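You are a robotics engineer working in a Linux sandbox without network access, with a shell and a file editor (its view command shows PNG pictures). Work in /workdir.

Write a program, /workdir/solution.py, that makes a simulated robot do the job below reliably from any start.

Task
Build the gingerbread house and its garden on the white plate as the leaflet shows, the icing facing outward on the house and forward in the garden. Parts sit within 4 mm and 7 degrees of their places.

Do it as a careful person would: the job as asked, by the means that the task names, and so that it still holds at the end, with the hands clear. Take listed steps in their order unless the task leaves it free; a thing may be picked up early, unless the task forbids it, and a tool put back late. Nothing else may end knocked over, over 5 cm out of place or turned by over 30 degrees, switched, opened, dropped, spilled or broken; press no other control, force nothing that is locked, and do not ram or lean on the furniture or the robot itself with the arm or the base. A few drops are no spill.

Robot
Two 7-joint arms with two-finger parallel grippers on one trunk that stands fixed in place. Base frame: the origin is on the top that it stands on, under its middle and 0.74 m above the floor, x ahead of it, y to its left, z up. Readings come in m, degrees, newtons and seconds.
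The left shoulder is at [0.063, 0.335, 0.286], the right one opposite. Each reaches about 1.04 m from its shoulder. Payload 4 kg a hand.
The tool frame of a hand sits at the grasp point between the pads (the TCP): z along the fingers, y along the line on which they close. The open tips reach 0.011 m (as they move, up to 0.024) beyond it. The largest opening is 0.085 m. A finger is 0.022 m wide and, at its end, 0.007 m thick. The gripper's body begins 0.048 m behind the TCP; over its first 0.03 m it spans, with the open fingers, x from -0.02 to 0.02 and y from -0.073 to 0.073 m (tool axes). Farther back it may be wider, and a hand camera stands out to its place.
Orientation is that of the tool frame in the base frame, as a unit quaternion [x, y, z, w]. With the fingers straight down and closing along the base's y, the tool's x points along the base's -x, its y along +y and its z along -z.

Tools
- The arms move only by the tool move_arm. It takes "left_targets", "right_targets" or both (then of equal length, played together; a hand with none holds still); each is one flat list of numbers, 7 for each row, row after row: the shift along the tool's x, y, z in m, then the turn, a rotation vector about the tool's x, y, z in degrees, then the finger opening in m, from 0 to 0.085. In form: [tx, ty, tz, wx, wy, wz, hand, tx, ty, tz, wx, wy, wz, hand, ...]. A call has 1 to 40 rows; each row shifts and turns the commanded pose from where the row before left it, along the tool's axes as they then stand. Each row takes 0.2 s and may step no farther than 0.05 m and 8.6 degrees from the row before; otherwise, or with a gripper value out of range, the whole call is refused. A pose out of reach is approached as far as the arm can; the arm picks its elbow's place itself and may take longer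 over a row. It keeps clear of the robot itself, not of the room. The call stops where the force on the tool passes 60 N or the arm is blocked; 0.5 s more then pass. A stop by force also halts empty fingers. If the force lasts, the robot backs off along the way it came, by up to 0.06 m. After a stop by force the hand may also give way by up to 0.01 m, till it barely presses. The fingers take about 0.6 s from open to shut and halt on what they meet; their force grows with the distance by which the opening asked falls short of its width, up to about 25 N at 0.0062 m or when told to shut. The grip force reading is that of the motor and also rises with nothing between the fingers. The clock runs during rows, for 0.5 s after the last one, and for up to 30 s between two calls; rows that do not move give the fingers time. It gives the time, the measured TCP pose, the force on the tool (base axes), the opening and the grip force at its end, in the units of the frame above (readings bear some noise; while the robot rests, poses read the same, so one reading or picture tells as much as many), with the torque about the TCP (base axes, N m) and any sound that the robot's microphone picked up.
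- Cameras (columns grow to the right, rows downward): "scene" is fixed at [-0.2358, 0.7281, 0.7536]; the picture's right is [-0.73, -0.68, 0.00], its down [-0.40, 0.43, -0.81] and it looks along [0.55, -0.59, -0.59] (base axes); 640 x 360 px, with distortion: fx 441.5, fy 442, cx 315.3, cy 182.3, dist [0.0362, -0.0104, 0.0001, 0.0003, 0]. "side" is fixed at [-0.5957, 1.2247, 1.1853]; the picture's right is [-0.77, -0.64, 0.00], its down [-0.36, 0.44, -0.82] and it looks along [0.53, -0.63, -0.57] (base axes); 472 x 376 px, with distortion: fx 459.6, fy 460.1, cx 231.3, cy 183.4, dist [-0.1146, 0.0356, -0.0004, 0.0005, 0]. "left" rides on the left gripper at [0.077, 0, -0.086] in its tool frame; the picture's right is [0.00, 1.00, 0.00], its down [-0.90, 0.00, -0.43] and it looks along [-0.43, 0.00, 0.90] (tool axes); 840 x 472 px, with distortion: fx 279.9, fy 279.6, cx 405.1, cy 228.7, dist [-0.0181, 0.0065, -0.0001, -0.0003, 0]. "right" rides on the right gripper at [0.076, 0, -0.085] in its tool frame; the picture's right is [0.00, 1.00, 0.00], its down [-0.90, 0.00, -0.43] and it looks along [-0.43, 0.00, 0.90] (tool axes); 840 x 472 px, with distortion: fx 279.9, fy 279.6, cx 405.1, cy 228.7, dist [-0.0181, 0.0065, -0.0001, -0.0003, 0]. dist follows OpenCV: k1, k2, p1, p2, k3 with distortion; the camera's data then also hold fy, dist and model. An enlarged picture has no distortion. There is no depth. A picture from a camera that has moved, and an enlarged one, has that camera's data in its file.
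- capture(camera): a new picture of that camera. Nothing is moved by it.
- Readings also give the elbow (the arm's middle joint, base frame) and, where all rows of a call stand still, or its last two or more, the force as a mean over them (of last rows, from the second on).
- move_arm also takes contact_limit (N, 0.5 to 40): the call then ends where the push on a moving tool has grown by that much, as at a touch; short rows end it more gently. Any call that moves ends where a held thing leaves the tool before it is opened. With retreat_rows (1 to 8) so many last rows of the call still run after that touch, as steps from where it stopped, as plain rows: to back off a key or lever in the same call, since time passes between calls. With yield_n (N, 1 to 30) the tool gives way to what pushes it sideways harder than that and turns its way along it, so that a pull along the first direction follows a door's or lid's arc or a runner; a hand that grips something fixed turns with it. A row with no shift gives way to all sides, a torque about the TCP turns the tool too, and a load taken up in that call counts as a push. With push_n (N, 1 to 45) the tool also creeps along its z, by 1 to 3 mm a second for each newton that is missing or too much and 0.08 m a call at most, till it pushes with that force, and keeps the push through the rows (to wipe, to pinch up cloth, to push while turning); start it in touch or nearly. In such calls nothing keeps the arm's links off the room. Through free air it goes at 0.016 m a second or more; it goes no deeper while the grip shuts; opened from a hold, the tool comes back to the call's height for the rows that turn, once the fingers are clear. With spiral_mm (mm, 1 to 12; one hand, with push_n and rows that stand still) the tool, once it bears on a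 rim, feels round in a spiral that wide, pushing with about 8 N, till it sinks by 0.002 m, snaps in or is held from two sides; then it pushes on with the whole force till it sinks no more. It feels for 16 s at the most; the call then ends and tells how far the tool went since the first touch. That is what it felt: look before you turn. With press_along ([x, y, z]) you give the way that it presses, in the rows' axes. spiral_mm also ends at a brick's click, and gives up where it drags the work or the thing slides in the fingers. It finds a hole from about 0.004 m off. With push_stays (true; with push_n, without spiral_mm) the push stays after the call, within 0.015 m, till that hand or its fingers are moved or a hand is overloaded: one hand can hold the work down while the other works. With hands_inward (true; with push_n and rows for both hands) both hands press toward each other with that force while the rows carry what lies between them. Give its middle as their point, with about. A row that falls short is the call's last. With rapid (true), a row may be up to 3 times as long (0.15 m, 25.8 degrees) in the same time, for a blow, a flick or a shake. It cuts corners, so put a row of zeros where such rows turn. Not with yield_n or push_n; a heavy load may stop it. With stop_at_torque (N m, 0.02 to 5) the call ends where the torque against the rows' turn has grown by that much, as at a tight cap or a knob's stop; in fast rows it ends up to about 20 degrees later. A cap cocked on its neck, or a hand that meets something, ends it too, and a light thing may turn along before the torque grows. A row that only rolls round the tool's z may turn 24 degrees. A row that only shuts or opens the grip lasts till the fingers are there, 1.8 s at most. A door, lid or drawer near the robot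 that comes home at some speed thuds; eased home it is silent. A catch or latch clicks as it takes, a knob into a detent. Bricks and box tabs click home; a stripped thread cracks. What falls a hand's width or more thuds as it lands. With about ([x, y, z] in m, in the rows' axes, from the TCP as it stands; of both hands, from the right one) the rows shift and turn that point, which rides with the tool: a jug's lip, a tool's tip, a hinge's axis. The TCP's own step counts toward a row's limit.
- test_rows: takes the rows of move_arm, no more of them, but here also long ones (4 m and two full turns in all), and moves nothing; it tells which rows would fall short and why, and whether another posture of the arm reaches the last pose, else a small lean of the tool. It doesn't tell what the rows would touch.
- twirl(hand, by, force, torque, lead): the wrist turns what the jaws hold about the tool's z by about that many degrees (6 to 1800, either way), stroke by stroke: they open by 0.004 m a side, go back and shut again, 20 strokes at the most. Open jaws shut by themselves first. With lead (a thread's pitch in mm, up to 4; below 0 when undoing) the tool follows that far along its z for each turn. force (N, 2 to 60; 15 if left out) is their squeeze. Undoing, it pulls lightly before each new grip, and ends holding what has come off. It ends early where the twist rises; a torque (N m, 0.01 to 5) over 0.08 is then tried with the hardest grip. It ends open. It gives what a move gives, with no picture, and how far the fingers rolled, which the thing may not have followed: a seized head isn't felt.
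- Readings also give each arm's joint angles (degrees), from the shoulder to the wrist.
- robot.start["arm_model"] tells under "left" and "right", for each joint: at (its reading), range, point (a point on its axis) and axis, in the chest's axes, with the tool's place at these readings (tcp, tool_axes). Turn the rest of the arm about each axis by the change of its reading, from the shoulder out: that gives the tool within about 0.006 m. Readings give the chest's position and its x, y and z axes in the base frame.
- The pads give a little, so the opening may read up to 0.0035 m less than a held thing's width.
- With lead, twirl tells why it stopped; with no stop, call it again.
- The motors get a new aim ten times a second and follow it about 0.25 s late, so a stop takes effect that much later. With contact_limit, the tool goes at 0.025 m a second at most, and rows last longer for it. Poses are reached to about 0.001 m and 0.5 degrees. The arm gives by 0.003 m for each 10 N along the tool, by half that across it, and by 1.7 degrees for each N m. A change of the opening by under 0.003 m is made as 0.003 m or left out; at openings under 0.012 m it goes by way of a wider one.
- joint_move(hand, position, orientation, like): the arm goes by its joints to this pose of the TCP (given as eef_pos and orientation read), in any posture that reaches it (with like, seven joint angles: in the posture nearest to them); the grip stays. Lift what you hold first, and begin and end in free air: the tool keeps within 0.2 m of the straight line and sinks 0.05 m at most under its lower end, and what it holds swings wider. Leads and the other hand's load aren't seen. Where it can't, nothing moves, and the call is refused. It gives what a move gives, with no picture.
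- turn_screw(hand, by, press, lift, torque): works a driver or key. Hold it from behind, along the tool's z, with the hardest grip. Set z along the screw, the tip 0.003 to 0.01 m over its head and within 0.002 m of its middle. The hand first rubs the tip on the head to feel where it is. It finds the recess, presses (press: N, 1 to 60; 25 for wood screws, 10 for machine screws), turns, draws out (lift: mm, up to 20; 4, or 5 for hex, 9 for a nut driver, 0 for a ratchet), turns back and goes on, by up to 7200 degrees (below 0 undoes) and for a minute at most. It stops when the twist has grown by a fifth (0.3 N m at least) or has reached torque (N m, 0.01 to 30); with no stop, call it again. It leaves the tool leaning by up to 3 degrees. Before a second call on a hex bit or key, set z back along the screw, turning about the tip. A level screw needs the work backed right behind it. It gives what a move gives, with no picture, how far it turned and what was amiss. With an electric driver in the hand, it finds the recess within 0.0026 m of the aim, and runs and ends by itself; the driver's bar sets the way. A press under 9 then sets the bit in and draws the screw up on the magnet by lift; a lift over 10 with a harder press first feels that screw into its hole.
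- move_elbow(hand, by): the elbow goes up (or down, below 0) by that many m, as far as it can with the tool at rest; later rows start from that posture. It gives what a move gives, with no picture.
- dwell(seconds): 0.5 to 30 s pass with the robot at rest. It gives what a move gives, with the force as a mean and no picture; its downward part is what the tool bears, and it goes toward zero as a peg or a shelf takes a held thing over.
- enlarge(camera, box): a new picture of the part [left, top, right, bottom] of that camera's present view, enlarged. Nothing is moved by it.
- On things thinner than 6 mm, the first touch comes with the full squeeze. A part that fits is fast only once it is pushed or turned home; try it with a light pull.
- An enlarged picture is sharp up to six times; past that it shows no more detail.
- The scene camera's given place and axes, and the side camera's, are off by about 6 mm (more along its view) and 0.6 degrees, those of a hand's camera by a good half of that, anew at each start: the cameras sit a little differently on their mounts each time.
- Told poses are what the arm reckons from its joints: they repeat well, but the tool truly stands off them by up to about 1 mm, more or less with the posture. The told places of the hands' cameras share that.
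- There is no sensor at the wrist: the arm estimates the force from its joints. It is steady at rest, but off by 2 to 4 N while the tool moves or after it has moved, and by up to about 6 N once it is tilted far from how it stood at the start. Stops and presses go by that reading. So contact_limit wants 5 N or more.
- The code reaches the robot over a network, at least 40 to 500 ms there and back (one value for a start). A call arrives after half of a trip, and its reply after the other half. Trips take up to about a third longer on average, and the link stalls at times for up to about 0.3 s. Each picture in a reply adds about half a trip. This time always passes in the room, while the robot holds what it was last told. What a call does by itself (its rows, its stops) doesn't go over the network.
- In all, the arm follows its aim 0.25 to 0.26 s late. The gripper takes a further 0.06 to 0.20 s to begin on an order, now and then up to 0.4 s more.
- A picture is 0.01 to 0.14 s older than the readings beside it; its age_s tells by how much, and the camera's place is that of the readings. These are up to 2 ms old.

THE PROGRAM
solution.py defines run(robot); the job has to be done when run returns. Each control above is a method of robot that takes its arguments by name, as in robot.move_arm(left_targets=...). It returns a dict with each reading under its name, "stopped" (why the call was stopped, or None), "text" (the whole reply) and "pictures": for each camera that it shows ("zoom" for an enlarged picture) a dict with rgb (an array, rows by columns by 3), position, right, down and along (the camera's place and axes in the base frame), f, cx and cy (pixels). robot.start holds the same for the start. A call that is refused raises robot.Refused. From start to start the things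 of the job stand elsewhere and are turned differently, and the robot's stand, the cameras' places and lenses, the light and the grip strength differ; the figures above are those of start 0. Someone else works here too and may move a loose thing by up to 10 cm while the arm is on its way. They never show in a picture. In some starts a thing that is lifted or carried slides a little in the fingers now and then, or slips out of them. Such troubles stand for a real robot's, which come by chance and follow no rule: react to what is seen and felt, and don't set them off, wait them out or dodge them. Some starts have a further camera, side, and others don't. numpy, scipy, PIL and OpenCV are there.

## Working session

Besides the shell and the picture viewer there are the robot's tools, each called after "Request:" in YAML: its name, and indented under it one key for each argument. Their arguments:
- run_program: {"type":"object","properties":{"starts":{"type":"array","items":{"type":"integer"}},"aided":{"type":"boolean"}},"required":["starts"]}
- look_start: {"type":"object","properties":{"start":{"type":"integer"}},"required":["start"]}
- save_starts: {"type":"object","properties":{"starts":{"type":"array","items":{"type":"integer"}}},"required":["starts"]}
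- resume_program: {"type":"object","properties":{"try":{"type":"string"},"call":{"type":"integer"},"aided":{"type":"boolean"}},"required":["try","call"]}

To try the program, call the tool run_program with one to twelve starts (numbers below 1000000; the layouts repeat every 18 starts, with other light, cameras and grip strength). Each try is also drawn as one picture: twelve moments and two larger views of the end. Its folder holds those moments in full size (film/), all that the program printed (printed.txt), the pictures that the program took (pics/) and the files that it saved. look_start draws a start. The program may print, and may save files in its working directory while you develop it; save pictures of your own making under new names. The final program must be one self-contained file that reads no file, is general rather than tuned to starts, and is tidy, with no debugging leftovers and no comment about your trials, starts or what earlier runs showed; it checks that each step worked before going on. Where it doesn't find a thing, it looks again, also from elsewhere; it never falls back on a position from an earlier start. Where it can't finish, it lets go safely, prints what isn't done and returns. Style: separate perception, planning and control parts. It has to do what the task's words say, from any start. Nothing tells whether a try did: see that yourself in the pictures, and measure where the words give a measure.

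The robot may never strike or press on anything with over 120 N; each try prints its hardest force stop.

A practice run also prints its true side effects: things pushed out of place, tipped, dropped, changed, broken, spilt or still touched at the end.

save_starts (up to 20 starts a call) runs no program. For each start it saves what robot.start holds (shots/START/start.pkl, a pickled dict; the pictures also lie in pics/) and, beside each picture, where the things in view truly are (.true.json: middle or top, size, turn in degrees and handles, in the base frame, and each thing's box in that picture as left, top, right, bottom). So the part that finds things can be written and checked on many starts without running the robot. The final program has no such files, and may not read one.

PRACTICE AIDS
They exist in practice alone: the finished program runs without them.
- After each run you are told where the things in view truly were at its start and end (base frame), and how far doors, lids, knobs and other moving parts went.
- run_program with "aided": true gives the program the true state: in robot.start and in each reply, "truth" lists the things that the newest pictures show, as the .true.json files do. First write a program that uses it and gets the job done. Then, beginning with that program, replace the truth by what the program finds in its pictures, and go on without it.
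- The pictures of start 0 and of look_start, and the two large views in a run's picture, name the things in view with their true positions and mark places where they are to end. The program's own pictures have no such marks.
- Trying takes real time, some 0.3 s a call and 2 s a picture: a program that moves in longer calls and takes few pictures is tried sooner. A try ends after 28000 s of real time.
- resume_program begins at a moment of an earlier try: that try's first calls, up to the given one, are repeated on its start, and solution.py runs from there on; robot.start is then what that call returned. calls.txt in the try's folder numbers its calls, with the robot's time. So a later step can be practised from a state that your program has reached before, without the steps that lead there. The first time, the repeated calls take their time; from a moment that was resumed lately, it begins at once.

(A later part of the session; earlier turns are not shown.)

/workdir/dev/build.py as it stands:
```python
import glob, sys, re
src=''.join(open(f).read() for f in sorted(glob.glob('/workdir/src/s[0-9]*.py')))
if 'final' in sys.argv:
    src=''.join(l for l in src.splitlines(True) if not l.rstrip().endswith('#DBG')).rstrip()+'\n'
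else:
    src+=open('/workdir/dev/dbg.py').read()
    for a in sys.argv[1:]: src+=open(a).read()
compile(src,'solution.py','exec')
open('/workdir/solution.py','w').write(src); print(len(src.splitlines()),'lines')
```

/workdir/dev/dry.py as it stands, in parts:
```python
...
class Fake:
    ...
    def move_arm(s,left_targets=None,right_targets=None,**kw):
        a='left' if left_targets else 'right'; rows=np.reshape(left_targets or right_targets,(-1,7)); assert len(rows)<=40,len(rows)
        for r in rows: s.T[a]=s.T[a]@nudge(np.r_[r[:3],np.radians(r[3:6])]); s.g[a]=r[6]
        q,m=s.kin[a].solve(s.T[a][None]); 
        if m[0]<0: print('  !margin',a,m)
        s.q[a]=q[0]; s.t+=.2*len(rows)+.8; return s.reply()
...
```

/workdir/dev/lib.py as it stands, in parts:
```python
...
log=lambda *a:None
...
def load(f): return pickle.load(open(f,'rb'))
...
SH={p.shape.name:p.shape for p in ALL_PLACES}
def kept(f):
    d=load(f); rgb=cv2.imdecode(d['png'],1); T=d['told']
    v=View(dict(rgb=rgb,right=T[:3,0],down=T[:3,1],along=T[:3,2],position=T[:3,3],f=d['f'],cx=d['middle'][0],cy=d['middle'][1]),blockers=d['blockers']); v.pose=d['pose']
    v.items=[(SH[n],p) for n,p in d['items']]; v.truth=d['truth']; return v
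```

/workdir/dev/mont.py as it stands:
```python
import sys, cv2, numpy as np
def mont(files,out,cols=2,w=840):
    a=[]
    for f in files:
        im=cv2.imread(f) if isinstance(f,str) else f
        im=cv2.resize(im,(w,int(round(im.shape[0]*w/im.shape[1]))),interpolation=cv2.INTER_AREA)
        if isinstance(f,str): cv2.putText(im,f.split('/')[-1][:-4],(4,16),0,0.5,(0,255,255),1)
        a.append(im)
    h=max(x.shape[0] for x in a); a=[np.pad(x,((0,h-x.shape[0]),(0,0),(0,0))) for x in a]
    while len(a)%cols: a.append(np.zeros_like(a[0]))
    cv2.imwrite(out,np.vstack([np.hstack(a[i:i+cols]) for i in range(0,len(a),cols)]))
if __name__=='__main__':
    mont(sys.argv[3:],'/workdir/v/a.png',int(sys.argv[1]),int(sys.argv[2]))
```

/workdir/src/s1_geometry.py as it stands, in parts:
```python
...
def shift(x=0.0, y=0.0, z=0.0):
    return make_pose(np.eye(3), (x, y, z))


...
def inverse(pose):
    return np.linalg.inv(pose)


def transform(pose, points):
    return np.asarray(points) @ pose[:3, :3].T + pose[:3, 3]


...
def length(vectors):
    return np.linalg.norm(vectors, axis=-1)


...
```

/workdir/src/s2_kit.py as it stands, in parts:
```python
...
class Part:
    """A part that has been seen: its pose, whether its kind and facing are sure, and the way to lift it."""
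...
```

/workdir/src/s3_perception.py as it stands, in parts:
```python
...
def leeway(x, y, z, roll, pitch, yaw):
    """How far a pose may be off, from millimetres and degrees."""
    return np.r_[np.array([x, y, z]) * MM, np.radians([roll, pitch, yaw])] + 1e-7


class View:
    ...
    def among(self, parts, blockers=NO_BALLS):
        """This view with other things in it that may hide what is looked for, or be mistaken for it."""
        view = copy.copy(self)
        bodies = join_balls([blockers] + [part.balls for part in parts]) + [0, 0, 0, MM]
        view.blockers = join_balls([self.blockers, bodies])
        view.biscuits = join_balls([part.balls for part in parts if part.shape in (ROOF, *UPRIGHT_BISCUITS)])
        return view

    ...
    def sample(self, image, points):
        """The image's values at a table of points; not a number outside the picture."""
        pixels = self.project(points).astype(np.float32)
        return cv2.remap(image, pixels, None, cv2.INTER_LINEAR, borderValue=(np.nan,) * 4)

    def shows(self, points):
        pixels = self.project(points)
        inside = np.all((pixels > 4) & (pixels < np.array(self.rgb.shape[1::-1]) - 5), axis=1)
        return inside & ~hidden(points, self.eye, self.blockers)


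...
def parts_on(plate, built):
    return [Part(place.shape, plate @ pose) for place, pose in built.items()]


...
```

```bash
cd /workdir; cat > solution.py <<'EOF'
import numpy as np, cv2
from scipy.spatial.transform import Rotation
np.set_printoptions(suppress=True, precision=1, linewidth=200)
def run(robot):
    r = robot.start
    f = open('log.txt','w')
    p0 = np.array(r['right_eef_pos'])
    R = Rotation.from_quat(r['right_orientation']).as_matrix()
    cmd = np.array([0,0,-1.0])
    rng = np.random.default_rng(1)
    def go(to, n=2, o=0.0063):
        nonlocal cmd
        d = np.round(R.T @ (np.array(to)-cmd)*1e-3/n,4)
        cmd = cmd + R @ d*n*1e3
        r = robot.move_arm(right_targets=[*d,0,0,0,o]*n)
        pos = (np.array(r['right_eef_pos'])-p0)*1e3
        print('  ', cmd, pos-cmd, 'F', r['right_ft_force'], 'g', r['right_finger_gap'], r['right_gripper_force'], r['stopped'] or '', file=f, flush=True)
        return r, (pos-cmd)[2]
    pops = 0
    for i in range(70):
        xy = rng.uniform(-1,1,2)*[0.9,1.0]+[-0.4,0.4]
        print('cycle', i, xy, file=f)
        go([*cmd[:2],3.5]); r,_ = go([*xy,1.7])
        r, lag = go([*xy,-0.9])
        if lag < 1.54:
            r, lag2 = go([*xy,-2.9])
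            pops += lag > 0.6 and lag2 < 1
        if r['right_gripper_force']>15 or r['right_finger_gap']>0.0095 or r['right_finger_gap']<0.006: print('broke'); break
    print(i, pops)
EOF
```

```text
(no output)
```

Request:
resume_program:
  try: "018_start49"
  call: 442

```text
start 49: the program ran to its end; ended at 1130 s after 220 calls; force stops 0; side effects: gb tree0 is still touched; picture: runs/022_start49/film.png
truly, at the start (base frame, m): building plate middle [0.271, -0.059, 0.008], turned 2.0 degrees; door gable middle [0.318, 0.334, 0.063], turned -90.0 degrees; window gable middle [0.393, 0.334, 0.063], turned -90.0 degrees; side wall biscuit middle [0.249, 0.334, 0.037], turned -90.0 degrees; side wall biscuit middle [0.184, 0.334, 0.037], turned -90.0 degrees; biscuit tree middle [0.382, -0.277, 0.043], turned -95.0 degrees; biscuit tree middle [0.374, -0.361, 0.043], turned -95.0 degrees; gingerbread man middle [0.367, -0.446, 0.04], turned -95.0 degrees; biscuit fence middle [0.204, -0.266, 0.026], turned -95.0 degrees; biscuit fence middle [0.288, -0.273, 0.026], turned -95.0 degrees; roof biscuit middle [0.361, 0.199, 0.016], turned -90.0 degrees; roof biscuit middle [0.217, 0.199, 0.016], turned -90.0 degrees; candy stick middle [0.233, -0.444, 0.021], turned -95.0 degrees; red lollipop middle [0.315, -0.345, 0.013], turned -119.0 degrees; yellow lollipop middle [0.205, -0.366, 0.042], turned -95.0 degrees; yellow t-shirt middle [0.539, -0.02, 0.04], its own corners (two of the hem, then the upper outer ends) [[0.458, -0.015, 0.007], [0.534, 0.003, 0.006], [0.555, -0.118, 0.006], [0.478, 0.053, 0.008]], the middle of its top edge [0.631, -0.073, 0.007], 17% lying open
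truly, at the end (base frame, m): building plate middle [0.271, -0.058, 0.008], turned 2.0 degrees; door gable middle [0.272, -0.078, 0.063], turned 2.0 degrees; window gable middle [0.268, 0.017, 0.063], turned -178.0 degrees; side wall biscuit middle [0.316, -0.029, 0.037], turned 92.0 degrees; biscuit tree middle [0.174, -0.011, 0.054], turned 1.0 degrees; biscuit tree middle [0.364, -0.006, 0.043], turned 1.0 degrees; gingerbread man middle [0.367, -0.446, 0.04], turned -95.0 degrees; biscuit fence middle [0.204, -0.266, 0.026], turned -95.0 degrees; biscuit fence middle [0.288, -0.273, 0.026], turned -95.0 degrees; roof biscuit middle [0.308, -0.029, 0.099], turned -178.0 degrees; roof biscuit middle [0.232, -0.032, 0.099], turned 2.0 degrees; candy stick middle [0.27, -0.03, 0.126], turned 2.0 degrees; red lollipop middle [0.316, -0.345, 0.014], turned -119.0 degrees; yellow lollipop middle [0.205, -0.366, 0.042], turned -95.0 degrees; cream biscuit tray middle [0.289, 0.269, 0.013], turned -90.0 degrees; small washing basket middle [0.53, -0.03, 0.043], turned -90.0 degrees
69 0
```

```bash
cd /workdir; head -70 runs/022_start49/log.txt | cut -c1-100; tail -12 runs/022_start49/log.txt; python3 - <<'EOF'
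import json,glob
import re
fs=sorted(glob.glob('/workdir/runs/018_start49/pics/49[0-9]*json'))
print(fs)
EOF
```

```text
cycle 0 [-0.4  1.3]
   [-0.1  0.1  3.4] [-0.3  0.4  0.2] F [-1.8, 1.4, -0.6] g 0.0072 3.8 
   [-0.4  1.3  1.6] [-0.4  0.7  0.7] F [-2.5, 1.1, -0.6] g 0.0072 4.3 
   [-0.4  1.4 -1. ] [-0.6  0.7  2.2] F [-3.6, -0.1, 3.9] g 0.0072 3.9 
cycle 1 [-1.   1.3]
   [-0.5  1.5  3.4] [-0.7  0.6  0.2] F [-0.7, 0.6, 1.8] g 0.0072 3.7 
   [-1.   1.3  1.8] [-0.   0.4  0.7] F [-2.1, 1.6, 0.0] g 0.0072 3.8 
   [-1.   1.4 -0.8] [-0.6  0.6  1.6] F [-3.0, 1.0, 1.1] g 0.0072 4.6 
cycle 2 [-0.7  0.2]
   [-1.1  1.5  3.6] [-0.8  0.   0.6] F [-2.1, 0.2, -1.5] g 0.0072 4.0 
   [-0.8  0.3  1.8] [-0.7  0.6  0.9] F [-1.1, 1.4, 0.2] g 0.0068 3.9 
   [-0.8  0.2 -0.8] [-0.6  0.9  1.8] F [-3.2, 2.0, 4.3] g 0.0072 3.8 
cycle 3 [0.2 0.2]
   [-0.9  0.3  3.6] [-0.6  0.8  0.2] F [-1.9, 0.2, 0.6] g 0.0068 3.9 
   [0.2 0.1 1.6] [-0.   0.6  0.7] F [-1.7, 2.2, -0.9] g 0.0068 3.7 
   [ 0.2  0.2 -1. ] [0.  0.5 2.2] F [-1.4, 0.5, 3.6] g 0.0068 3.9 
cycle 4 [-0.3 -0.5]
   [0.1 0.3 3.4] [0.1 0.5 1. ] F [-1.5, 1.0, -1.5] g 0.0068 4.0 
   [-0.4 -0.5  1.8] [-0.3  0.8  1.1] F [-0.9, 0.9, -0.8] g 0.0068 3.8 
   [-0.4 -0.6 -0.8] [-0.3  0.9  1.9] F [-2.4, 0.1, 2.5] g 0.0068 4.0 
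cycle 5 [0.1 0.5]
   [-0.5 -0.5  3.6] [-0.4  0.5  1. ] F [-1.2, 1.1, 0.1] g 0.0072 4.2 
   [0.  0.5 1.6] [-0.8  0.1  0.2] F [-2.6, -0.6, -0.9] g 0.0072 4.3 
   [-0.   0.4 -1. ] [-0.8  0.5  2.2] F [-2.5, -0.9, 3.1] g 0.0072 3.9 
cycle 6 [-0.7  1. ]
   [-0.1  0.5  3.4] [-0.5  0.3  0.5] F [-3.4, 0.6, -0.2] g 0.0068 3.9 
   [-0.8  0.9  1.8] [-0.8 -0.   0.6] F [-0.7, 1.0, -0.8] g 0.0068 3.8 
   [-0.6  1.  -0.8] [-0.8  0.4  1.9] F [-0.2, 0.6, 1.9] g 0.0068 3.4 
cycle 7 [-0.8  0.3]
   [-0.7  1.1  3.6] [-0.7 -0.1  0.6] F [-2.6, 0.3, -1.7] g 0.0068 3.8 
   [-0.8  0.3  1.8] [-0.5  1.   0. ] F [-2.3, 0.2, -0.8] g 0.0068 4.1 
   [-0.8  0.4 -0.8] [-0.3  1.1  1.9] F [-1.6, 0.3, 1.8] g 0.0068 4.1 
cycle 8 [-1.1  0.2]
   [-0.9  0.5  3.6] [-0.7  0.   0.5] F [-2.7, 1.7, -0.2] g 0.0068 4.4 
   [-1.   0.1  1.7] [-0.4  1.   0.3] F [-0.9, 1.0, -0.4] g 0.0068 3.9 
   [-1.   0.2 -0.9] [-0.4  0.8  1.9] F [-1.8, -0.3, 3.8] g 0.0068 4.3 
cycle 9 [-0.9 -0.1]
   [-1.1  0.3  3.5] [-0.4  0.4  0.8] F [-0.6, 0.6, -0.2] g 0.0068 4.5 
   [-1.  -0.1  1.7] [-0.5  0.9  0.3] F [-2.8, 0.7, -1.4] g 0.0068 4.6 
   [-1.  -0.  -0.9] [-0.4  0.1  2.1] F [-2.0, 0.3, 1.4] g 0.0068 4.2 
cycle 10 [ 0.1 -0. ]
   [-1.1  0.1  3.5] [-1.   0.9  0.6] F [-3.2, 1.6, -0.7] g 0.0068 3.9 
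   [ 0.  -0.1  1.6] [-0.4  0.5 -0. ] F [-0.7, 1.1, 0.5] g 0.0068 4.3 
   [ 0.  0. -1.] [-0.6  0.6  1.9] F [-2.5, 0.7, 1.5] g 0.0068 4.2 
cycle 11 [-0.4  1.4]
   [-0.1  0.1  3.4] [-0.6 -0.2  0.6] F [-1.6, 0.5, -0.3] g 0.0068 4.0 
   [-0.4  1.3  1.6] [-0.9  0.3  0.9] F [-0.3, 0.7, -0.1] g 0.0068 4.1 
   [-0.4  1.4 -1. ] [0.1 0.6 1.8] F [-0.1, -0.1, 2.5] g 0.0068 4.6 
cycle 12 [0.4 0.8]
   [-0.5  1.5  3.4] [-0.3  0.   1. ] F [-1.6, 0.5, -0.7] g 0.0068 4.0 
   [0.4 0.9 1.7] [-0.8  0.1  0.9] F [-2.5, 1.3, -1.0] g 0.0068 4.1 
   [ 0.4  0.8 -1. ] [-0.5  0.9  1.8] F [-1.5, 1.6, 1.6] g 0.0068 3.8 
cycle 13 [-0.3 -0. ]
   [0.3 0.9 3.5] [-0.5  0.2  0.7] F [-1.4, 1.1, -2.4] g 0.0068 4.7 
   [-0.4 -0.1  1.8] [-0.3 -0.   0.4] F [-1.9, 2.1, -0.5] g 0.0068 4.0 
   [-0.4 -0.  -0.8] [0.  0.4 1.7] F [-1.8, 0.0, 3.3] g 0.0068 3.8 
cycle 14 [-1.   1.3]
   [-0.5  0.1  3.6] [-0.9  0.5  0.5] F [-2.1, 0.9, 1.1] g 0.0068 4.2 
   [-1.   1.3  1.8] [-0.9  0.8  0.7] F [-1.9, 1.4, -1.4] g 0.0068 4.0 
   [-1.   1.4 -0.8] [-0.8  0.9  1.9] F [-2.7, 1.3, 3.6] g 0.0068 3.7 
cycle 15 [-0.4 -0.4]
   [-1.1  1.5  3.6] [-0.7  0.6  0.2] F [-1.7, 0.1, 0.4] g 0.0068 4.1 
   [-0.4 -0.5  1.8] [-0.5  0.7  0.6] F [-2.5, 0.3, 0.3] g 0.0068 4.0 
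   [-0.4 -0.4 -0.8] [-0.4  0.9  1.7] F [-0.8, 0.9, 4.6] g 0.0068 4.2 
cycle 16 [-0.2  1. ]
   [-0.5 -0.3  3.6] [-0.4  0.2  0.4] F [-1.5, 0.9, -0.6] g 0.0068 4.2 
   [-0.2  0.9  1.6] [-0.4  0.8  0.7] F [-2.5, 1.6, 0.4] g 0.0068 4.0 
   [-0.2  1.  -1. ] [-0.1  0.9  1.9] F [-2.9, 0.4, 4.9] g 0.0068 4.1 
cycle 17 [-0.2  1.2]
   [-0.3  1.1  3.4] [-0.3  0.3  0.9] F [-2.8, 0.2, -0.6] g 0.0068 4.6 
cycle 67 [0.1 0.9]
   [0.3 1.1 3.5] [-0.2 -0.1  0.4] F [-1.4, 1.5, -1.6] g 0.0072 4.4 
   [0.2 0.9 1.6] [-0.2  1.   0.8] F [-1.4, 1.4, -0.6] g 0.0072 4.5 
   [ 0.2  1.  -1. ] [-0.2  0.8  1.8] F [-3.4, -0.3, 2.2] g 0.0072 4.4 
cycle 68 [-0.2  1.2]
   [0.1 1.1 3.4] [-0.3  0.1  0.5] F [-1.7, 0.1, -1.1] g 0.0072 4.7 
   [-0.2  1.3  1.6] [0.3 0.7 0.7] F [-1.4, 0.7, 0.3] g 0.0072 4.7 
   [-0.2  1.2 -1. ] [-0.1  0.7  1.8] F [-2.6, 2.1, 2.6] g 0.0072 4.1 
cycle 69 [-0.1  0.4]
   [-0.3  1.3  3.4] [-0.3  0.2  0.7] F [-3.5, 0.0, -0.6] g 0.0072 3.7 
   [0.  0.3 1.6] [-0.9  0.7  0.7] F [-1.0, 0.4, -0.5] g 0.0072 4.6 
   [-0.   0.4 -1. ] [-0.6  0.8  1.6] F [-1.4, 1.2, 2.6] g 0.0072 4.5 
['/workdir/runs/018_start49/pics/493_zoom.json', '/workdir/runs/018_start49/pics/494_zoom.json', '/workdir/runs/018_start49/pics/496_zoom.json', '/workdir/runs/018_start49/pics/497_zoom.json']
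```

```bash
cd /workdir; sed -i 's/xy = rng.uniform(-1,1,2)\*\[0.9,1.0\]+\[-0.4,0.4\]/xy = rng.uniform(-1,1,2)*[1.0,1.3]+[0.2,-1.6]/; s/range(70)/range(110)/' solution.py; grep -n "xy = " solution.py
```

```text
21:        xy = rng.uniform(-1,1,2)*[1.0,1.3]+[0.2,-1.6]
```

Request:
resume_program:
  try: "018_start49"
  call: 442

```text
start 49: the program ran to its end; ended at 1332 s after 379 calls; force stops 0; side effects: gb tree0 is still touched; picture: runs/023_start49/film.png
truly, at the start (base frame, m): building plate middle [0.271, -0.059, 0.008], turned 2.0 degrees; door gable middle [0.318, 0.334, 0.063], turned -90.0 degrees; window gable middle [0.393, 0.334, 0.063], turned -90.0 degrees; side wall biscuit middle [0.249, 0.334, 0.037], turned -90.0 degrees; side wall biscuit middle [0.184, 0.334, 0.037], turned -90.0 degrees; biscuit tree middle [0.382, -0.277, 0.043], turned -95.0 degrees; biscuit tree middle [0.374, -0.361, 0.043], turned -95.0 degrees; gingerbread man middle [0.367, -0.446, 0.04], turned -95.0 degrees; biscuit fence middle [0.204, -0.266, 0.026], turned -95.0 degrees; biscuit fence middle [0.288, -0.273, 0.026], turned -95.0 degrees; roof biscuit middle [0.361, 0.199, 0.016], turned -90.0 degrees; roof biscuit middle [0.217, 0.199, 0.016], turned -90.0 degrees; candy stick middle [0.233, -0.444, 0.021], turned -95.0 degrees; red lollipop middle [0.315, -0.345, 0.013], turned -119.0 degrees; yellow lollipop middle [0.205, -0.366, 0.042], turned -95.0 degrees; yellow t-shirt middle [0.539, -0.02, 0.04], its own corners (two of the hem, then the upper outer ends) [[0.458, -0.015, 0.007], [0.534, 0.003, 0.006], [0.555, -0.118, 0.006], [0.478, 0.053, 0.008]], the middle of its top edge [0.631, -0.073, 0.007], 17% lying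 open
truly, at the end (base frame, m): building plate middle [0.271, -0.058, 0.008], turned 2.0 degrees; door gable middle [0.272, -0.078, 0.063], turned 2.0 degrees; window gable middle [0.268, 0.017, 0.063], turned -178.0 degrees; side wall biscuit middle [0.316, -0.029, 0.037], turned 92.0 degrees; biscuit tree middle [0.176, -0.014, 0.054], turned 0.0 degrees; biscuit tree middle [0.364, -0.006, 0.043], turned 1.0 degrees; gingerbread man middle [0.367, -0.446, 0.04], turned -95.0 degrees; biscuit fence middle [0.204, -0.266, 0.026], turned -95.0 degrees; biscuit fence middle [0.288, -0.273, 0.026], turned -95.0 degrees; roof biscuit middle [0.308, -0.029, 0.099], turned -178.0 degrees; roof biscuit middle [0.232, -0.032, 0.099], turned 2.0 degrees; candy stick middle [0.27, -0.03, 0.126], turned 2.0 degrees; red lollipop middle [0.316, -0.345, 0.014], turned -119.0 degrees; yellow lollipop middle [0.205, -0.366, 0.042], turned -95.0 degrees; cream biscuit tray middle [0.289, 0.269, 0.013], turned -90.0 degrees; small washing basket middle [0.53, -0.03, 0.043], turned -90.0 degrees
109 1
```

```bash
cd /workdir; python3 - <<'EOF'
import re,numpy as np
for run in ('022','023'):
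    cyc=[]
    for l in open(f'runs/{run}_start49/log.txt'):
        if l.startswith('cycle'): cyc.append([]); continue
        m=re.match(r'\s+\[(.*?)\] \[(.*?)\] F \[(.*?)\] g (\S+) (\S+)',l)
        c=np.array(m.group(1).split(),float); e=np.array(m.group(2).split(),float)
        cyc[-1].append((c+e,e[2]))
    out=[]
    for i,c in enumerate(cyc):
        p,lag=c[2]
        inn=len(c)>3 and c[3][1]<1.3
        out.append('%d(%.1f %.1f z%.1f)%s'%(i,p[0],p[1],p[2],'IN' if inn else ('x' if len(c)>3 else '')))
    print(run,' '.join(out[:(14 if run=='022' else 110)]))
EOF
```

```text
022 0(-1.0 2.1 z1.2) 1(-1.6 2.0 z0.8) 2(-1.4 1.1 z1.0) 3(0.2 0.7 z1.2) 4(-0.7 0.3 z1.1) 5(-0.8 0.9 z1.2) 6(-1.4 1.4 z1.1) 7(-1.1 1.5 z1.1) 8(-1.4 1.0 z1.0) 9(-1.4 0.1 z1.2) 10(-0.6 0.6 z0.9) 11(-0.3 2.0 z0.8) 12(-0.1 1.7 z0.8) 13(-0.4 0.4 z0.9)
023 0(-0.3 0.5 z1.3) 1(-0.9 -0.2 z-0.2)IN 2(-0.5 -1.8 z-0.3)IN 3(0.1 -1.1 z1.2) 4(-0.4 -2.0 z1.5) 5(-0.2 -0.8 z1.3) 6(-0.8 -0.2 z1.1) 7(-0.6 -1.0 z1.0) 8(-1.0 -1.2 z0.9) 9(-1.1 -1.3 z1.0) 10(0.5 -2.0 z0.9) 11(-0.4 0.5 z1.1) 12(0.9 -0.3 z1.1) 13(0.0 -1.7 z0.9) 14(-1.2 -0.1 z1.1) 15(-0.1 -2.2 z1.0) 16(0.1 -0.4 z0.9) 17(0.0 0.0 z1.3) 18(-0.8 -0.7 z0.9) 19(-0.3 -2.2 z1.1) 20(0.3 0.5 z1.0) 21(0.2 -1.5 z1.0) 22(0.3 -1.4 z0.8) 23(-0.1 -0.5 z0.7)x 24(-0.9 0.0 z1.2) 25(0.2 -0.4 z0.8) 26(-0.6 -0.6 z0.9) 27(-0.8 -2.0 z0.6)x 28(0.6 0.2 z1.0) 29(0.5 -0.8 z0.9) 30(-0.2 -2.0 z0.6)x 31(-0.2 -0.1 z1.0) 32(0.5 -1.5 z0.5)x 33(-0.8 -0.8 z1.0) 34(0.4 0.5 z0.9) 35(-0.8 -1.2 z0.7) 36(0.6 -1.4 z0.4)x 37(0.3 -2.1 z0.4)x 38(0.3 0.2 z1.0) 39(0.5 -0.1 z0.9) 40(-0.1 -2.0 z0.3)x 41(0.2 -2.0 z0.5)x 42(0.5 -2.1 z0.2)x 43(0.2 -1.9 z0.3)x 44(-0.4 -1.7 z0.4)x 45(0.0 -2.2 z0.4)x 46(-0.4 -2.6 z0.3)x 47(-0.2 -1.1 z1.1) 48(-0.8 -0.8 z1.1) 49(-0.7 -0.4 z0.9) 50(-0.2 -1.5 z0.2)x 51(0.4 -0.3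 z1.1) 52(0.5 -1.3 z0.4)x 53(-0.3 -1.7 z0.2)x 54(0.4 -1.8 z0.3)x 55(-0.8 -2.6 z0.2)x 56(-0.7 -0.5 z0.9) 57(0.0 -2.4 z0.3)x 58(-0.3 -0.9 z1.1) 59(0.0 -1.8 z0.2)x 60(-0.2 0.1 z1.1) 61(0.1 -1.7 z0.2)x 62(-0.6 -1.2 z0.2)x 63(-0.7 -1.9 z0.2)x 64(-0.8 -1.6 z0.1)x 65(-0.9 -0.6 z1.2) 66(0.8 -0.1 z1.2) 67(0.8 0.5 z1.1) 68(0.0 0.1 z1.2) 69(0.6 -0.4 z1.3) 70(-1.0 -1.3 z0.3)x 71(-0.9 -1.9 z0.1)x 72(-0.4 -0.4 z1.4) 73(-0.2 0.1 z1.3) 74(-0.2 -1.9 z0.3)x 75(0.7 -1.3 z0.5)x 76(-0.6 0.1 z1.3) 77(-0.6 -0.1 z1.3) 78(-0.6 -1.2 z0.3)x 79(-0.8 -0.1 z1.2) 80(-0.7 0.0 z1.2) 81(-0.1 -0.1 z1.1) 82(-0.1 -1.2 z0.3)x 83(-0.6 0.1 z1.2) 84(-0.8 0.5 z1.2) 85(0.5 -1.5 z0.3)x 86(0.3 -1.4 z0.4)x 87(-1.0 -1.4 z0.2)x 88(-1.4 -1.3 z0.2)x 89(0.6 -1.4 z0.4)x 90(0.1 -1.3 z0.2)x 91(-0.6 0.0 z1.1) 92(-1.4 -1.4 z0.1)x 93(0.7 -1.4 z0.7) 94(0.1 -0.9 z0.4)x 95(0.3 -0.6 z1.2) 96(-0.7 -0.1 z1.5) 97(-1.4 -1.7 z0.3)x 98(-0.6 -0.7 z1.0) 99(-1.4 -1.8 z0.3)x 100(0.2 -1.1 z0.4)x 101(0.8 -0.6 z1.1) 102(0.1 -0.5 z0.3)x 103(-0.3 -1.5 z0.6)x 104(0.5 -1.6 z0.4)x 105(-0.5 0.6 z1.4) 106(-0.1 0.0 z1.4) 107(-0.6 -1.0 z0.1)x 108(-1.1 -1.9 z0.5)x 109(0.1 -1.0 z0.5)x
```

```bash
cd /workdir; python3 dev/build.py; cat dev/lib.py dev/ls.py dev/ed.py; grep -h -B4 "TROUBLE" runs/018_start51/log.txt | cut -c1-170 | head -40; grep -B6 TROUBLE runs/018_start{52,60,54}/log.txt | cut -c10-200
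```

```text
2060 lines
import glob, pickle, sys, time, os
log=lambda *a:None
_D={}
step6=lambda T:step_of(T)*[1e3,1e3,1e3,57.3,57.3,57.3]
_d=os.path.dirname(os.path.abspath(__file__))+'/../src/'
for _f in sorted(glob.glob(_d+'s[0-9]*.py')): exec(compile(open(_f).read(),_f,'exec'))
np.set_printoptions(suppress=True,precision=2,linewidth=170)
def load(f): return pickle.load(open(f,'rb'))
DATA=sorted(glob.glob('/workdir/runs/01[12]_*'))
def truth(d,name): return [t for t in load(d+'/overw.pkl')['truth'] if t['name']==name]
def draw(view,items,scale=1,reach=0.001,blockers=None):
    im=cv2.resize(view.rgb.astype(np.uint8)[...,::-1],None,fx=scale,fy=scale,interpolation=cv2.INTER_CUBIC).copy()
    px=lambda P:np.round(((view.project(P)+.5)*scale-.5)*16).astype(int)
    for shape,pose in items:
        for c,p,n in shape.contours(transform(inverse(pose),view.eye)):
            if len(p):
                for u in px(transform(pose,p)): cv2.circle(im,tuple(int(v) for v in np.clip(u,-1e6,1e6)),12,(255,0,255),-1,cv2.LINE_AA,4)
        e=trace(view,shape,pose,reach)
        for u in px(e.points+e.offsets[:,None]*e.normals): cv2.circle(im,tuple(int(v) for v in u),12,(255,255,0),-1,cv2.LINE_AA,4)
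    return im
sys.path.insert(0,'/workdir/dev')
from mont import mont
def yaw_of(T): return np.degrees(np.arctan2(T[1,0],T[0,0]))
SH={p.shape.name:p.shape for p in ALL_PLACES}
def kept(f):
    d=load(f); rgb=cv2.imdecode(d['png'],1); T=d['told']
    v=View(dict(rgb=rgb,right=T[:3,0],down=T[:3,1],along=T[:3,2],position=T[:3,3],f=d['f'],cx=d['middle'][0],cy=d['middle'][1]),blockers=d['blockers']); v.pose=d['pose']
    v.items=[(SH[n],p) for n,p in d['items']]; v.truth=d['truth']; return v
import sys,re
# compact log view: ls.py log from to [all]
t0,t1=float(sys.argv[2]),float(sys.argv[3]); last=''
for l in open(sys.argv[1]):
    m=re.match(r'\[ *(\d+) c(\d+)\]',l)
    if m and not t0<=int(m.group(1))<=t1: continue
    l=re.sub(r' +',' ',l.rstrip())
    if '] >' in l: last+=' '+l.split()[-1][:4]; continue
    if 'all' not in sys.argv and ('] plate ' in l or '] grip' in l or '] h ' in l or '] at grasp' in l): continue
    print(l[:200]+last); last=''
def sub(p, pairs):
    p='/workdir/src/'+p; s=open(p).read()
    for a,b in pairs:
        assert s.count(a)==1,(p,a,s.count(a))
        s=s.replace(a,b)
    open(p,'w').write(s)
def between(p,a,b,new):
    p='/workdir/src/'+p; s=open(p).read(); i=s.index(a); j=s.index(b,i); open(p,'w').write(s[:i]+new+s[j:])
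[1282 c777]     h 9.9 lag 0.9 push 2.6 [0.09 0.15 0.95 0.05 0.05 0.16] F [-1.3 -0.1  2. ] g 20.8/1.7
[1284 c778]     h 7.9 lag 0.9 push 2.3 [-0.09  0.3   0.95  0.05  0.05  0.16] F [-1.3 -0.1  1.7] g 20.8/1.9
[1284 c779]    plate q 0.56 n 132 [-0.39  0.29  0.12  0.   -0.01  0.15]
[1284 c779]    > k208_lost
[1284 c779] TROUBLE the plate is not where it was
--
[1330 c804]    > k213_put
[1330 c804]    part q 0.96 [(70, 72), (74, 78)] [-0.48  0.45  0.17 -0.31  0.31 -0.39] from seat [ 0.15  0.2  27.24 -0.38  0.19 -0.54]
[1334 c807]    plate q 0.53 n 245 [-0.73 -3.65  0.13  0.01  0.   -0.01]
[1334 c807]    > k214_lost
[1334 c807] TROUBLE the plate is not where it was
--
[1386 c837]     h 9.9 lag 0.6 push 0.2 [ 0.69  0.15  0.55  0.03 -0.25  0.18] F [-0.5  0.3 -0.3] g 20.8/1.8
[1387 c838]     h 7.9 lag 0.3 push 0.6 [ 1.02  0.28  0.25  0.03 -0.25  0.18] F [-0.3  0.4  0.1] g 20.8/1.8
[1387 c839]    plate q 0.54 n 128 [-0.61  0.62  0.15 -0.    0.   -0.07]
[1387 c839]    > k222_lost
[1387 c839] TROUBLE the plate is not where it was
--
[1439 c866]    > k227_put
[1439 c866]    part q 0.97 [(68, 71), (76, 78)] [ 0.72  0.02  0.09 -0.08  0.01  0.15] from seat [ 0.18 -0.13 27.61  0.24 -0.07 -0.14]
[1442 c869]    plate q 0.58 n 142 [-0.19  0.59  0.29  0.01  0.    0.01]
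[1442 c869]    > k228_lost
[1442 c869] TROUBLE the plate is not where it was
--
[1489 c892]    > k231_put
[1489 c892]    part q 0.94 [(0, 0), (85, 90)] [-0.27  1.57  0.15  0.46 -0.51  0.57] from seat [ -0.06   1.31 153.34   0.46  -0.49   0.37]
[1495 c895]    plate q 0.59 n 165 [-0.77  0.68  0.48  0.01 -0.01  0.02]
[1495 c895]    > k232_lost
[1495 c895] TROUBLE the plate is not where it was
start52/log.txt-[ 814 c417]    part q 0.78 [(52, 82), (97, 110)] [-0.37  0.35 -0.05  0.42  0.33 -0.66] from seat [ 0.72  0.52 14.54  0.14  0.02 -0.45]
start52/log.txt-[ 817 c418]     h 12.5 lag -0.3 push 0.1 [-0.16  0.26 -0.26  0.21 -0.08 -0.04] F [ 0.2 -1.2  1.2] g 6.8/2.8
start52/log.txt-[ 819 c419]     h 9.9 lag 0.1 push -0.6 [ 0.03  0.19  0.14  0.21 -0.08 -0.04] F [1.7 0.2 0.5] g 6.8/3.2
start52/log.txt-[ 820 c420]     h 7.9 lag 0.2 push -0.4 [ 0.35  0.77  0.24  0.23  0.08 -0.04] F [1.2 0.8 0.7] g 6.8/3.2
start52/log.txt-[ 820 c421]    plate q 0.59 n 139 [-0.15  0.87 -0.07  0.02  0.01 -0.08]
start52/log.txt-[ 820 c421]    > k121_lost
start52/log.txt:[ 820 c421] TROUBLE the plate is not where it was

start60/log.txt-[ 396 c236] STATE 4
start60/log.txt-[ 396 c236] == roof by right cost 4.2
start60/log.txt-[ 410 c242]    > k068_pick
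start60/log.txt-[ 410 c242]   pick look q 0.99 n 201 [-0.6   0.05  0.28 -0.04  0.01 -0.08]
start60/log.txt-[ 413 c244]    > k069_pick
start60/log.txt-[ 413 c244]   pick look q 0.00 n 191 [-0.01  0.05 -0.01 -0.05 -0.01 -0.08]
start60/log.txt:[ 413 c244] TROUBLE the roof is not where it was

start54/log.txt-[ 996 c620]    grip 22.6 -> 23.2 0.1 N
start54/log.txt-[ 998 c621]    grip 22.6 -> 23.2 0.0 N
start54/log.txt-[ 999 c622]    grip 22.6 -> 23.2 0.0 N
start54/log.txt-[1001 c623]    grip 22.6 -> 23.2 0.1 N
start54/log.txt-[1003 c624]    grip 22.6 -> 23.2 0.1 N
start54/log.txt-[1005 c625]    grip 22.6 -> 23.2 0.0 N
start54/log.txt:[1006 c626] TROUBLE the fingers did not get hold of the red lollipop
```

```bash
cd /workdir; python3 dev/mont.py 2 800 runs/018_start51/k{208,214,228}_lost.jpg runs/018_start52/k121_lost.jpg runs/018_start60/k06[89]_pick.jpg; grep -B30 TROUBLE runs/018_start54/log.txt | cut -c1-150 | head -14
```

```text
[ 944 c592] == red lollipop by right cost 8.5
[ 957 c597]    > k168_pick
[ 957 c597]   pick look q 0.70 n 121 [ 0.15 -0.81  1.01  0.06  0.01 -0.01]
[ 959 c599]    > k169_pick
[ 959 c599]   pick look q 0.74 n 121 [ 0.02 -0.57  0.15 -0.01  0.01  0.  ]
[ 962 c601]   at grasp [-0.12 -0.36  0.57  0.11  0.37 -0.01]
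[ 963 c602]    grip 24.8 -> 25.3 0.0 N
[ 965 c603]    grip 24.4 -> 24.0 0.0 N
[ 967 c604]    grip 23.1 -> 23.2 0.1 N
[ 969 c605]    grip 22.6 -> 23.2 0.0 N
[ 971 c606]    grip 22.6 -> 23.2 0.0 N
[ 972 c607]    grip 22.6 -> 23.2 0.1 N
[ 974 c608]    grip 22.6 -> 23.2 0.0 N
[ 976 c609]    grip 22.6 -> 23.2 0.0 N
```

View /workdir/v/a.png

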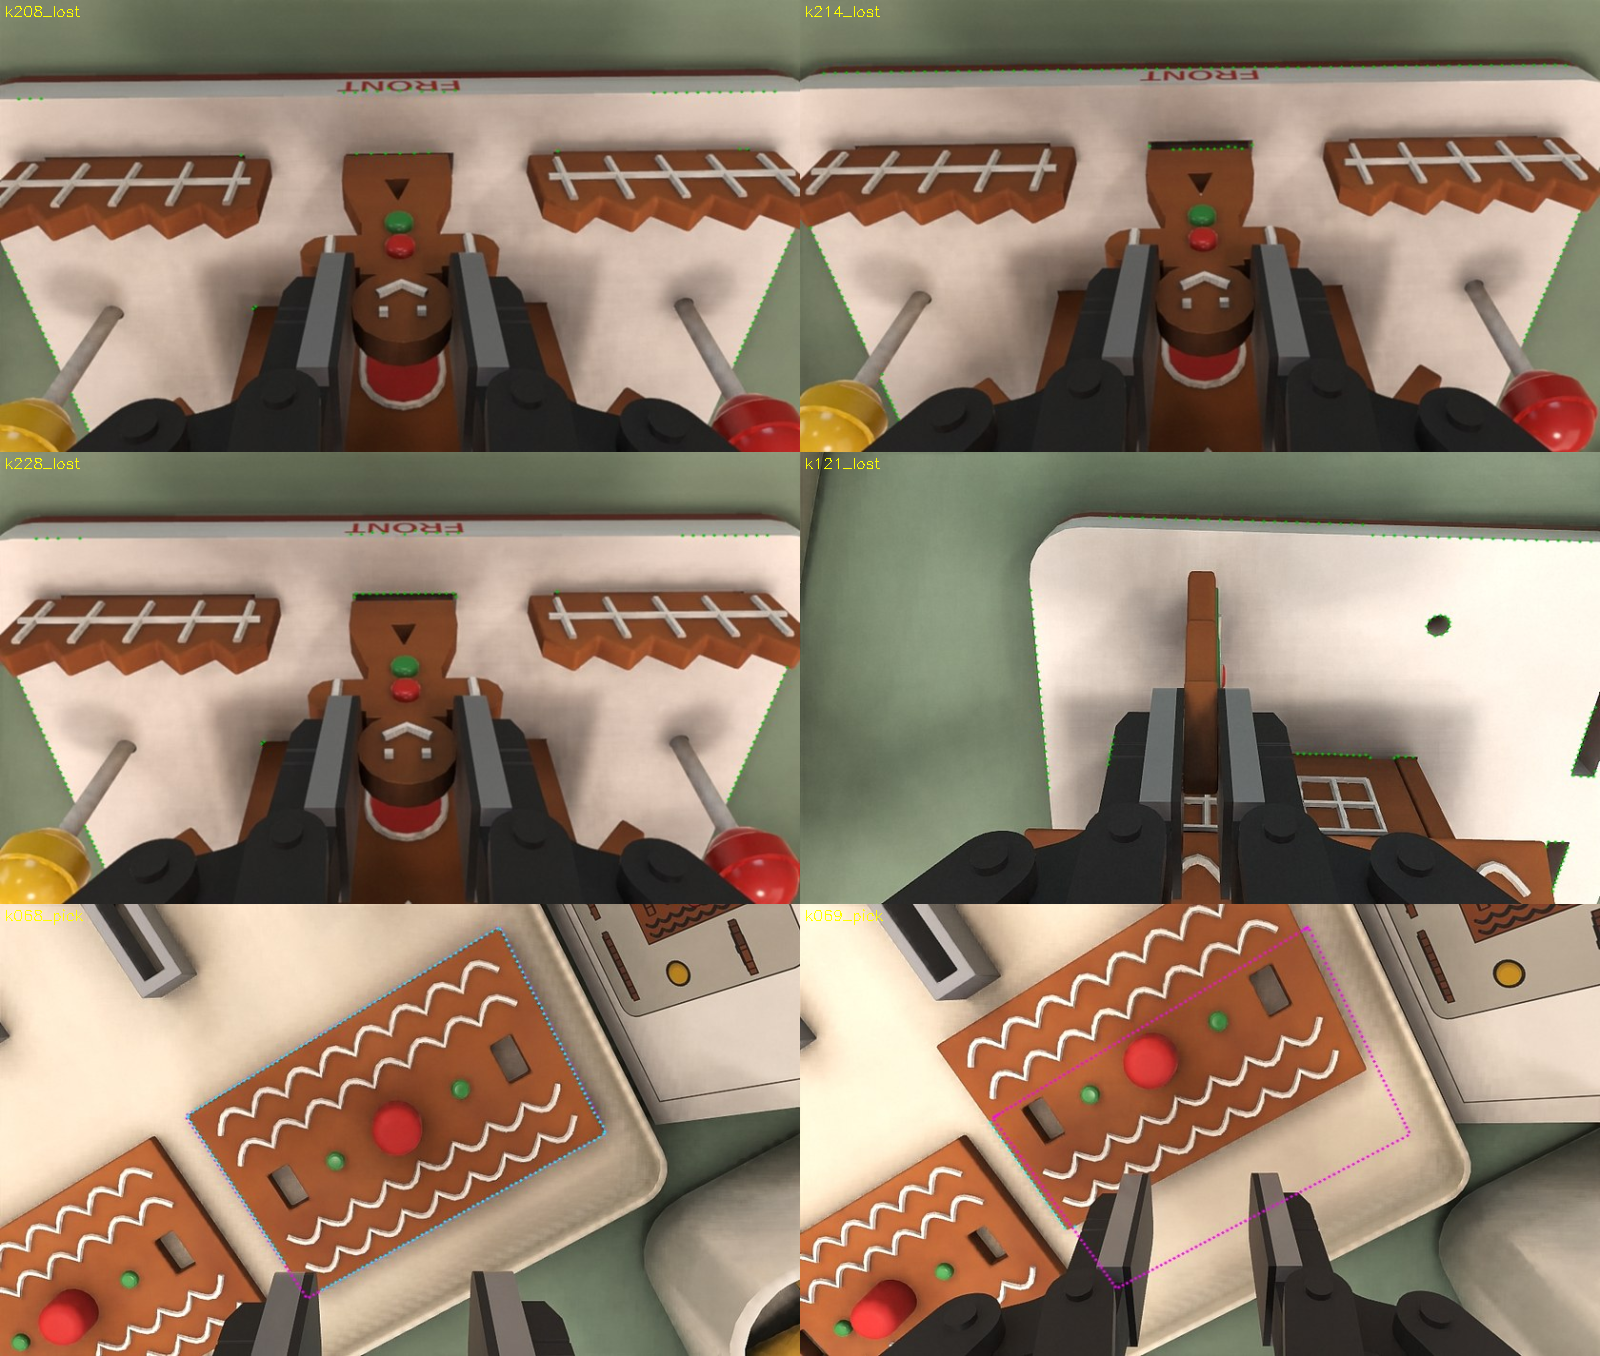

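```bash
cd /workdir/dev; cat > regset.py <<'EOF'
# views taken while placing, with the plate prior and what stood around
import re
def regviews(run):
    states=sorted(glob.glob(run+'/state*.pkl'),key=lambda f:int(f.split('_c')[-1][:-4]))
    if not states: return
    S=[load(f) for f in states]
    for l in open(run+'/log.txt'):
        m=re.match(r'\[ *(\d+) c(\d+)\] +> (k\d+_(put|lost))',l)
        if not m: continue
        c=int(m.group(2)); before=[s for s in S if s['calls']<c]
        s=before[-1] if before else S[0]
        yield run+'/'+m.group(3)+'.pkl', s, (s['built'] if before else {})
def prepare(f,s,built):
    v=kept(f); fixed=v.pose
    side=min(s['arms'],key=lambda a:length((v.told@s['arms'][a][1]-v.pose)[:3,3]))
    v.pose=v.told@s['arms'][side][1]; plate=s['plates'][side]
    parts=parts_on(plate,{ALL_PLACES[k]:p for k,p in built.items()})+[Part(SH[n],p) for n,p,_ in s['loose'] if not any(length((p-q)[:3,3])<0.3 and SH[n] is sh and False for sh,q in v.items)]
    held=[Part(sh,p) for sh,p in v.items]
    target=held[0].centre if held else transform(plate,[0,-0.078,0.03])
    v.fixed=fixed; v.side=side
    return v,plate,parts_on(plate,{ALL_PLACES[k]:p for k,p in built.items()})+held,target
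EOF
cat > side.py <<'EOF'
exec(open('lib.py').read()); exec(open('regset.py').read())
rows=[]
for run in sorted(glob.glob('../runs/018_*')):
    for f,s,built in list(regviews(run))[:40:2]:
        v,plate,parts,target=prepare(f,s,built); v=v.among(parts)
        found=fit(PLATE, plate, [v], leeway(1.5, 1.5, 1, 0.15, 0.15, 0.4), 3*MM, shift(*target[:2], PLATE_TOP))
        if found.quality<0.9 or found.in_sight<200: continue
        P=found.pose; eye=transform(inverse(P),v.eye)
        outer=(PLATE.HALF-np.abs(PLATE.rim[:,:2])).min(1)<1e-4
        for n in ([1,0,0],[-1,0,0],[0,1,0],[0,-1,0]):
            sel=outer&(PLATE.rim_normals@n>0.9); pts=PLATE.rim[sel]
            pts=pts[v.shows(transform(P,pts-[0,0,0.016]))&v.shows(transform(P,pts))]
            if len(pts)<15: continue
            d=eye-pts.mean(0); ang=np.degrees(np.arctan2(d@n,d[2]))
            if ang<12: continue
            zs=np.arange(3,-22,-0.25)*MM
            prof=np.nanmedian(v.sample(v.rgb,transform(P,pts[:,None]+zs[:,None]*UP)),0)
            w=prof.min(1); g=(w[:-2]-w[2:])/(w[:-2]+5); k=np.argmax(g*(zs[1:-1]<-0.005))
            rows.append((ang,zs[k+1]/MM,*prof[2],*prof[36],*prof[k+8 if k+8<len(prof) else -1],*prof[-1]))
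rows=np.array(rows); np.set_printoptions(precision=1,linewidth=200)
print(rows[np.argsort(rows[:,0])][::max(1,len(rows)//36)])
EOF
python3 side.py
```

```text
[[ 16.9 -11.  254.5 254.6 253.  152.3 158.8 137.8  92.4  83.8  66.6 100.1 111.4  93.3]
 [ 17.  -11.  252.2 245.2 236.2 138.1 144.1 125.2  83.2  75.2  59.9  90.2 100.4  83.5]
 [ 17.  -11.2 243.4 236.4 226.8 137.4 143.3 125.1  83.   74.3  59.2  88.1  98.4  81.8]]
```

```bash
cd /workdir/dev; sed -i 's/\[:40:2\]/[::2]/; s/found.quality<0.9 or found.in_sight<200/found.quality<0.85 or found.in_sight<130/' side.py; time python3 side.py
```

```text
[[ 13.2 -11.2 237.  230.1 218.6 153.5 164.1 152.1  86.4  74.7  61.1  75.1  82.4  68.4]
 [ 13.3 -11.8 237.2 230.5 219.2 150.1 160.7 147.1  85.9  75.2  61.5  72.9  81.   67. ]
 [ 13.3 -11.2 211.2 204.6 194.  133.4 142.9 131.   74.8  65.4  53.1  64.2  71.6  59. ]
 [ 13.3 -11.5 238.4 231.8 220.1 147.1 158.1 144.6  85.7  75.   61.5  73.3  81.9  67.4]
 [ 13.8 -11.8 255.  254.7 250.9 145.2 153.3 148.8  66.9  50.   42.9  64.5  71.9  60.9]
 [ 14.7 -11.2 215.4 204.  197.  115.6 115.6 102.1  65.5  48.1  39.4  68.9  75.2  62.3]
 [ 15.1 -11.2 233.4 220.7 213.5 126.  126.3 111.   71.1  52.1  42.2  74.5  81.3  68. ]
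 [ 15.1 -11.5 179.2 173.9 170.6 104.  111.8 108.   52.8  41.1  35.7  53.5  61.8  52.1]
 [ 15.3 -11.8 192.2 185.3 178.4  88.8  91.7  79.7  47.1  39.4  31.2  63.9  70.2  58.9]
 [ 15.5 -11.2 252.8 241.4 231.7  88.8  92.   84.2  54.8  46.6  38.8  59.8  65.2  56. ]
 [ 16.1 -11.2 168.8 152.8 142.1  96.4  91.2  78.1  51.8  33.5  25.   50.8  53.4  42.1]
 [ 16.2 -11.2 248.1 234.9 227.6 135.  135.  119.6  78.1  54.9  45.9  81.1  88.5  74.4]
 [ 16.3 -11.2 229.4 216.6 209.2 121.7 120.7 107.6  67.4  47.3  38.7  72.2  78.6  66.3]
 [ 16.5 -11.5 197.4 177.3 162.1  89.4  85.3  73.   49.4  35.   26.4  54.   55.8  43.5]
 [ 16.6 -11.2 228.5 221.5 210.  124.2 127.5 111.3  65.3  45.7  35.8  81.8  90.1  74.5]
 [ 16.6 -11.  252.5 249.1 233.1 149.4 140.8 116.8  80.9  51.6  38.1 106.1 108.7  84.8]
 [ 16.8 -11.  251.2 241.7 233.2 124.  126.1 111.5  65.9  47.2  38.1  77.5  86.   72.1]
 [ 16.8 -11.  238.2 229.2 220.5 117.  120.2 105.7  62.4  44.7  35.6  72.7  80.9  66.8]
 [ 16.8 -11.  248.4 240.  231.  121.6 123.9 108.7  65.   46.4  36.9  75.9  84.6  70.1]
 [ 16.8 -11.2 242.5 233.9 225.1 119.3 121.3 106.4  64.5  45.9  37.   76.2  84.8  69.1]
 [ 16.9 -11.  254.5 254.6 253.  152.3 158.8 137.8  92.4  83.8  66.6 100.1 111.4  93.3]
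 [ 17.  -11.  240.7 227.1 214.4 148.8 152.6 143.6  73.5  44.9  36.6  74.5  82.   67.7]
 [ 17.  -11.2 241.  227.7 216.1 151.2 154.8 145.8  80.3  50.9  41.3  77.3  84.9  69.8]
 [ 17.  -11.2 252.9 245.9 226.  143.5 137.  113.9  81.3  53.2  39.7 101.7 105.4  83.1]
 [ 17.  -11.2 240.2 234.3 228.6  94.6 101.8  97.2  53.   47.   39.4  65.7  75.3  64.4]
 [ 17.3 -11.5 217.1 209.5 200.5 143.  151.3 145.7  72.3  48.6  41.4  76.4  87.   72.2]
 [ 17.5 -11.5 250.2 241.  237.5 127.9 135.  132.   68.3  47.2  39.9  74.6  83.4  71.9]
 [ 18.1 -11.2 204.7 196.9 195.4 114.8 121.5 120.7  61.5  42.   35.3  69.2  78.   66.6]
 [ 18.7 -11.2 203.6 194.1 187.2  84.2  90.4  86.1  41.7  35.3  28.9  48.3  53.7  46.3]
 [ 19.9 -11.  145.5 135.3 123.9  71.1  72.5  63.6  36.6  34.9  27.3  46.8  50.5  40.3]
 [ 20.2 -11.  218.2 206.4 196.4 139.3 143.1 138.5  70.8  43.4  36.1  80.2  89.   74.4]
 [ 20.5 -19.8 152.6 140.  128.8  83.5  77.7  65.2 172.3 161.1 145.9 171.8 160.7 145.5]
 [ 22.1 -11.2 232.  223.5 214.  108.7 110.3  97.5  60.6  38.3  30.7  82.3  90.9  75.5]
 [ 22.1 -11.  254.8 250.7 240.9 117.6 120.5 107.1  67.1  43.6  35.5  95.6 105.8  88. ]
 [ 22.2 -11.2 227.7 219.  210.4 102.6 104.9  93.3  58.2  37.   29.9  80.6  88.7  73. ]
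 [ 25.6 -11.2 216.5 202.5 193.7 129.8 132.3 128.6  64.9  35.7  29.   77.1  85.1  70.1]
 [ 26.4 -11.2 214.2 202.9 193.1 130.4 134.1 129.4  64.3  34.7  28.8  77.6  86.5  71.1]
 [ 34.4 -11.  210.5 202.5 196.7  82.7  86.8  82.6  45.7  35.8  30.   60.2  68.8  58.9]
 [ 35.  -11.  254.  237.5 223.1 127.4 123.7 103.6  70.4  46.7  36.7 106.  114.6  92.6]
 [ 36.6 -11.2 173.7 164.5 154.  117.1 121.8 115.6  55.9  23.8  19.   72.   81.6  65.3]
 [ 37.1 -11.  235.2 214.5 198.2 118.3 113.7  97.5  62.   27.5  20.9  98.9 104.1  82.8]
 [ 39.8 -11.2 237.4 227.  217.5 149.2 153.4 145.9  74.2  40.9  33.1  88.   97.9  81.3]
 [ 41.4 -11.  243.9 227.6 212.4 129.  123.7 103.9  68.8  40.2  31.3 102.7 111.8  89.9]
 [ 44.9 -11.2 254.6 253.1 238.5 152.2 148.  128.4  80.3  41.4  32.6 117.2 129.1 103.1]
 [ 47.3 -11.2 245.8 230.1 215.  131.5 127.1 110.   69.   33.4  25.7 103.8 114.   90.4]
 [ 51.8 -11.2 254.5 247.  238.1 128.2 129.2 113.9  65.3  30.3  24.3 109.1 121.6 100.4]
 [ 53.3 -11.2 225.2 215.  204.   95.8  98.6  84.   49.8  24.   17.8 101.4 113.8  92.4]]
real	3m13.258s
user	5m30.025s
sys	0m45.586s
```

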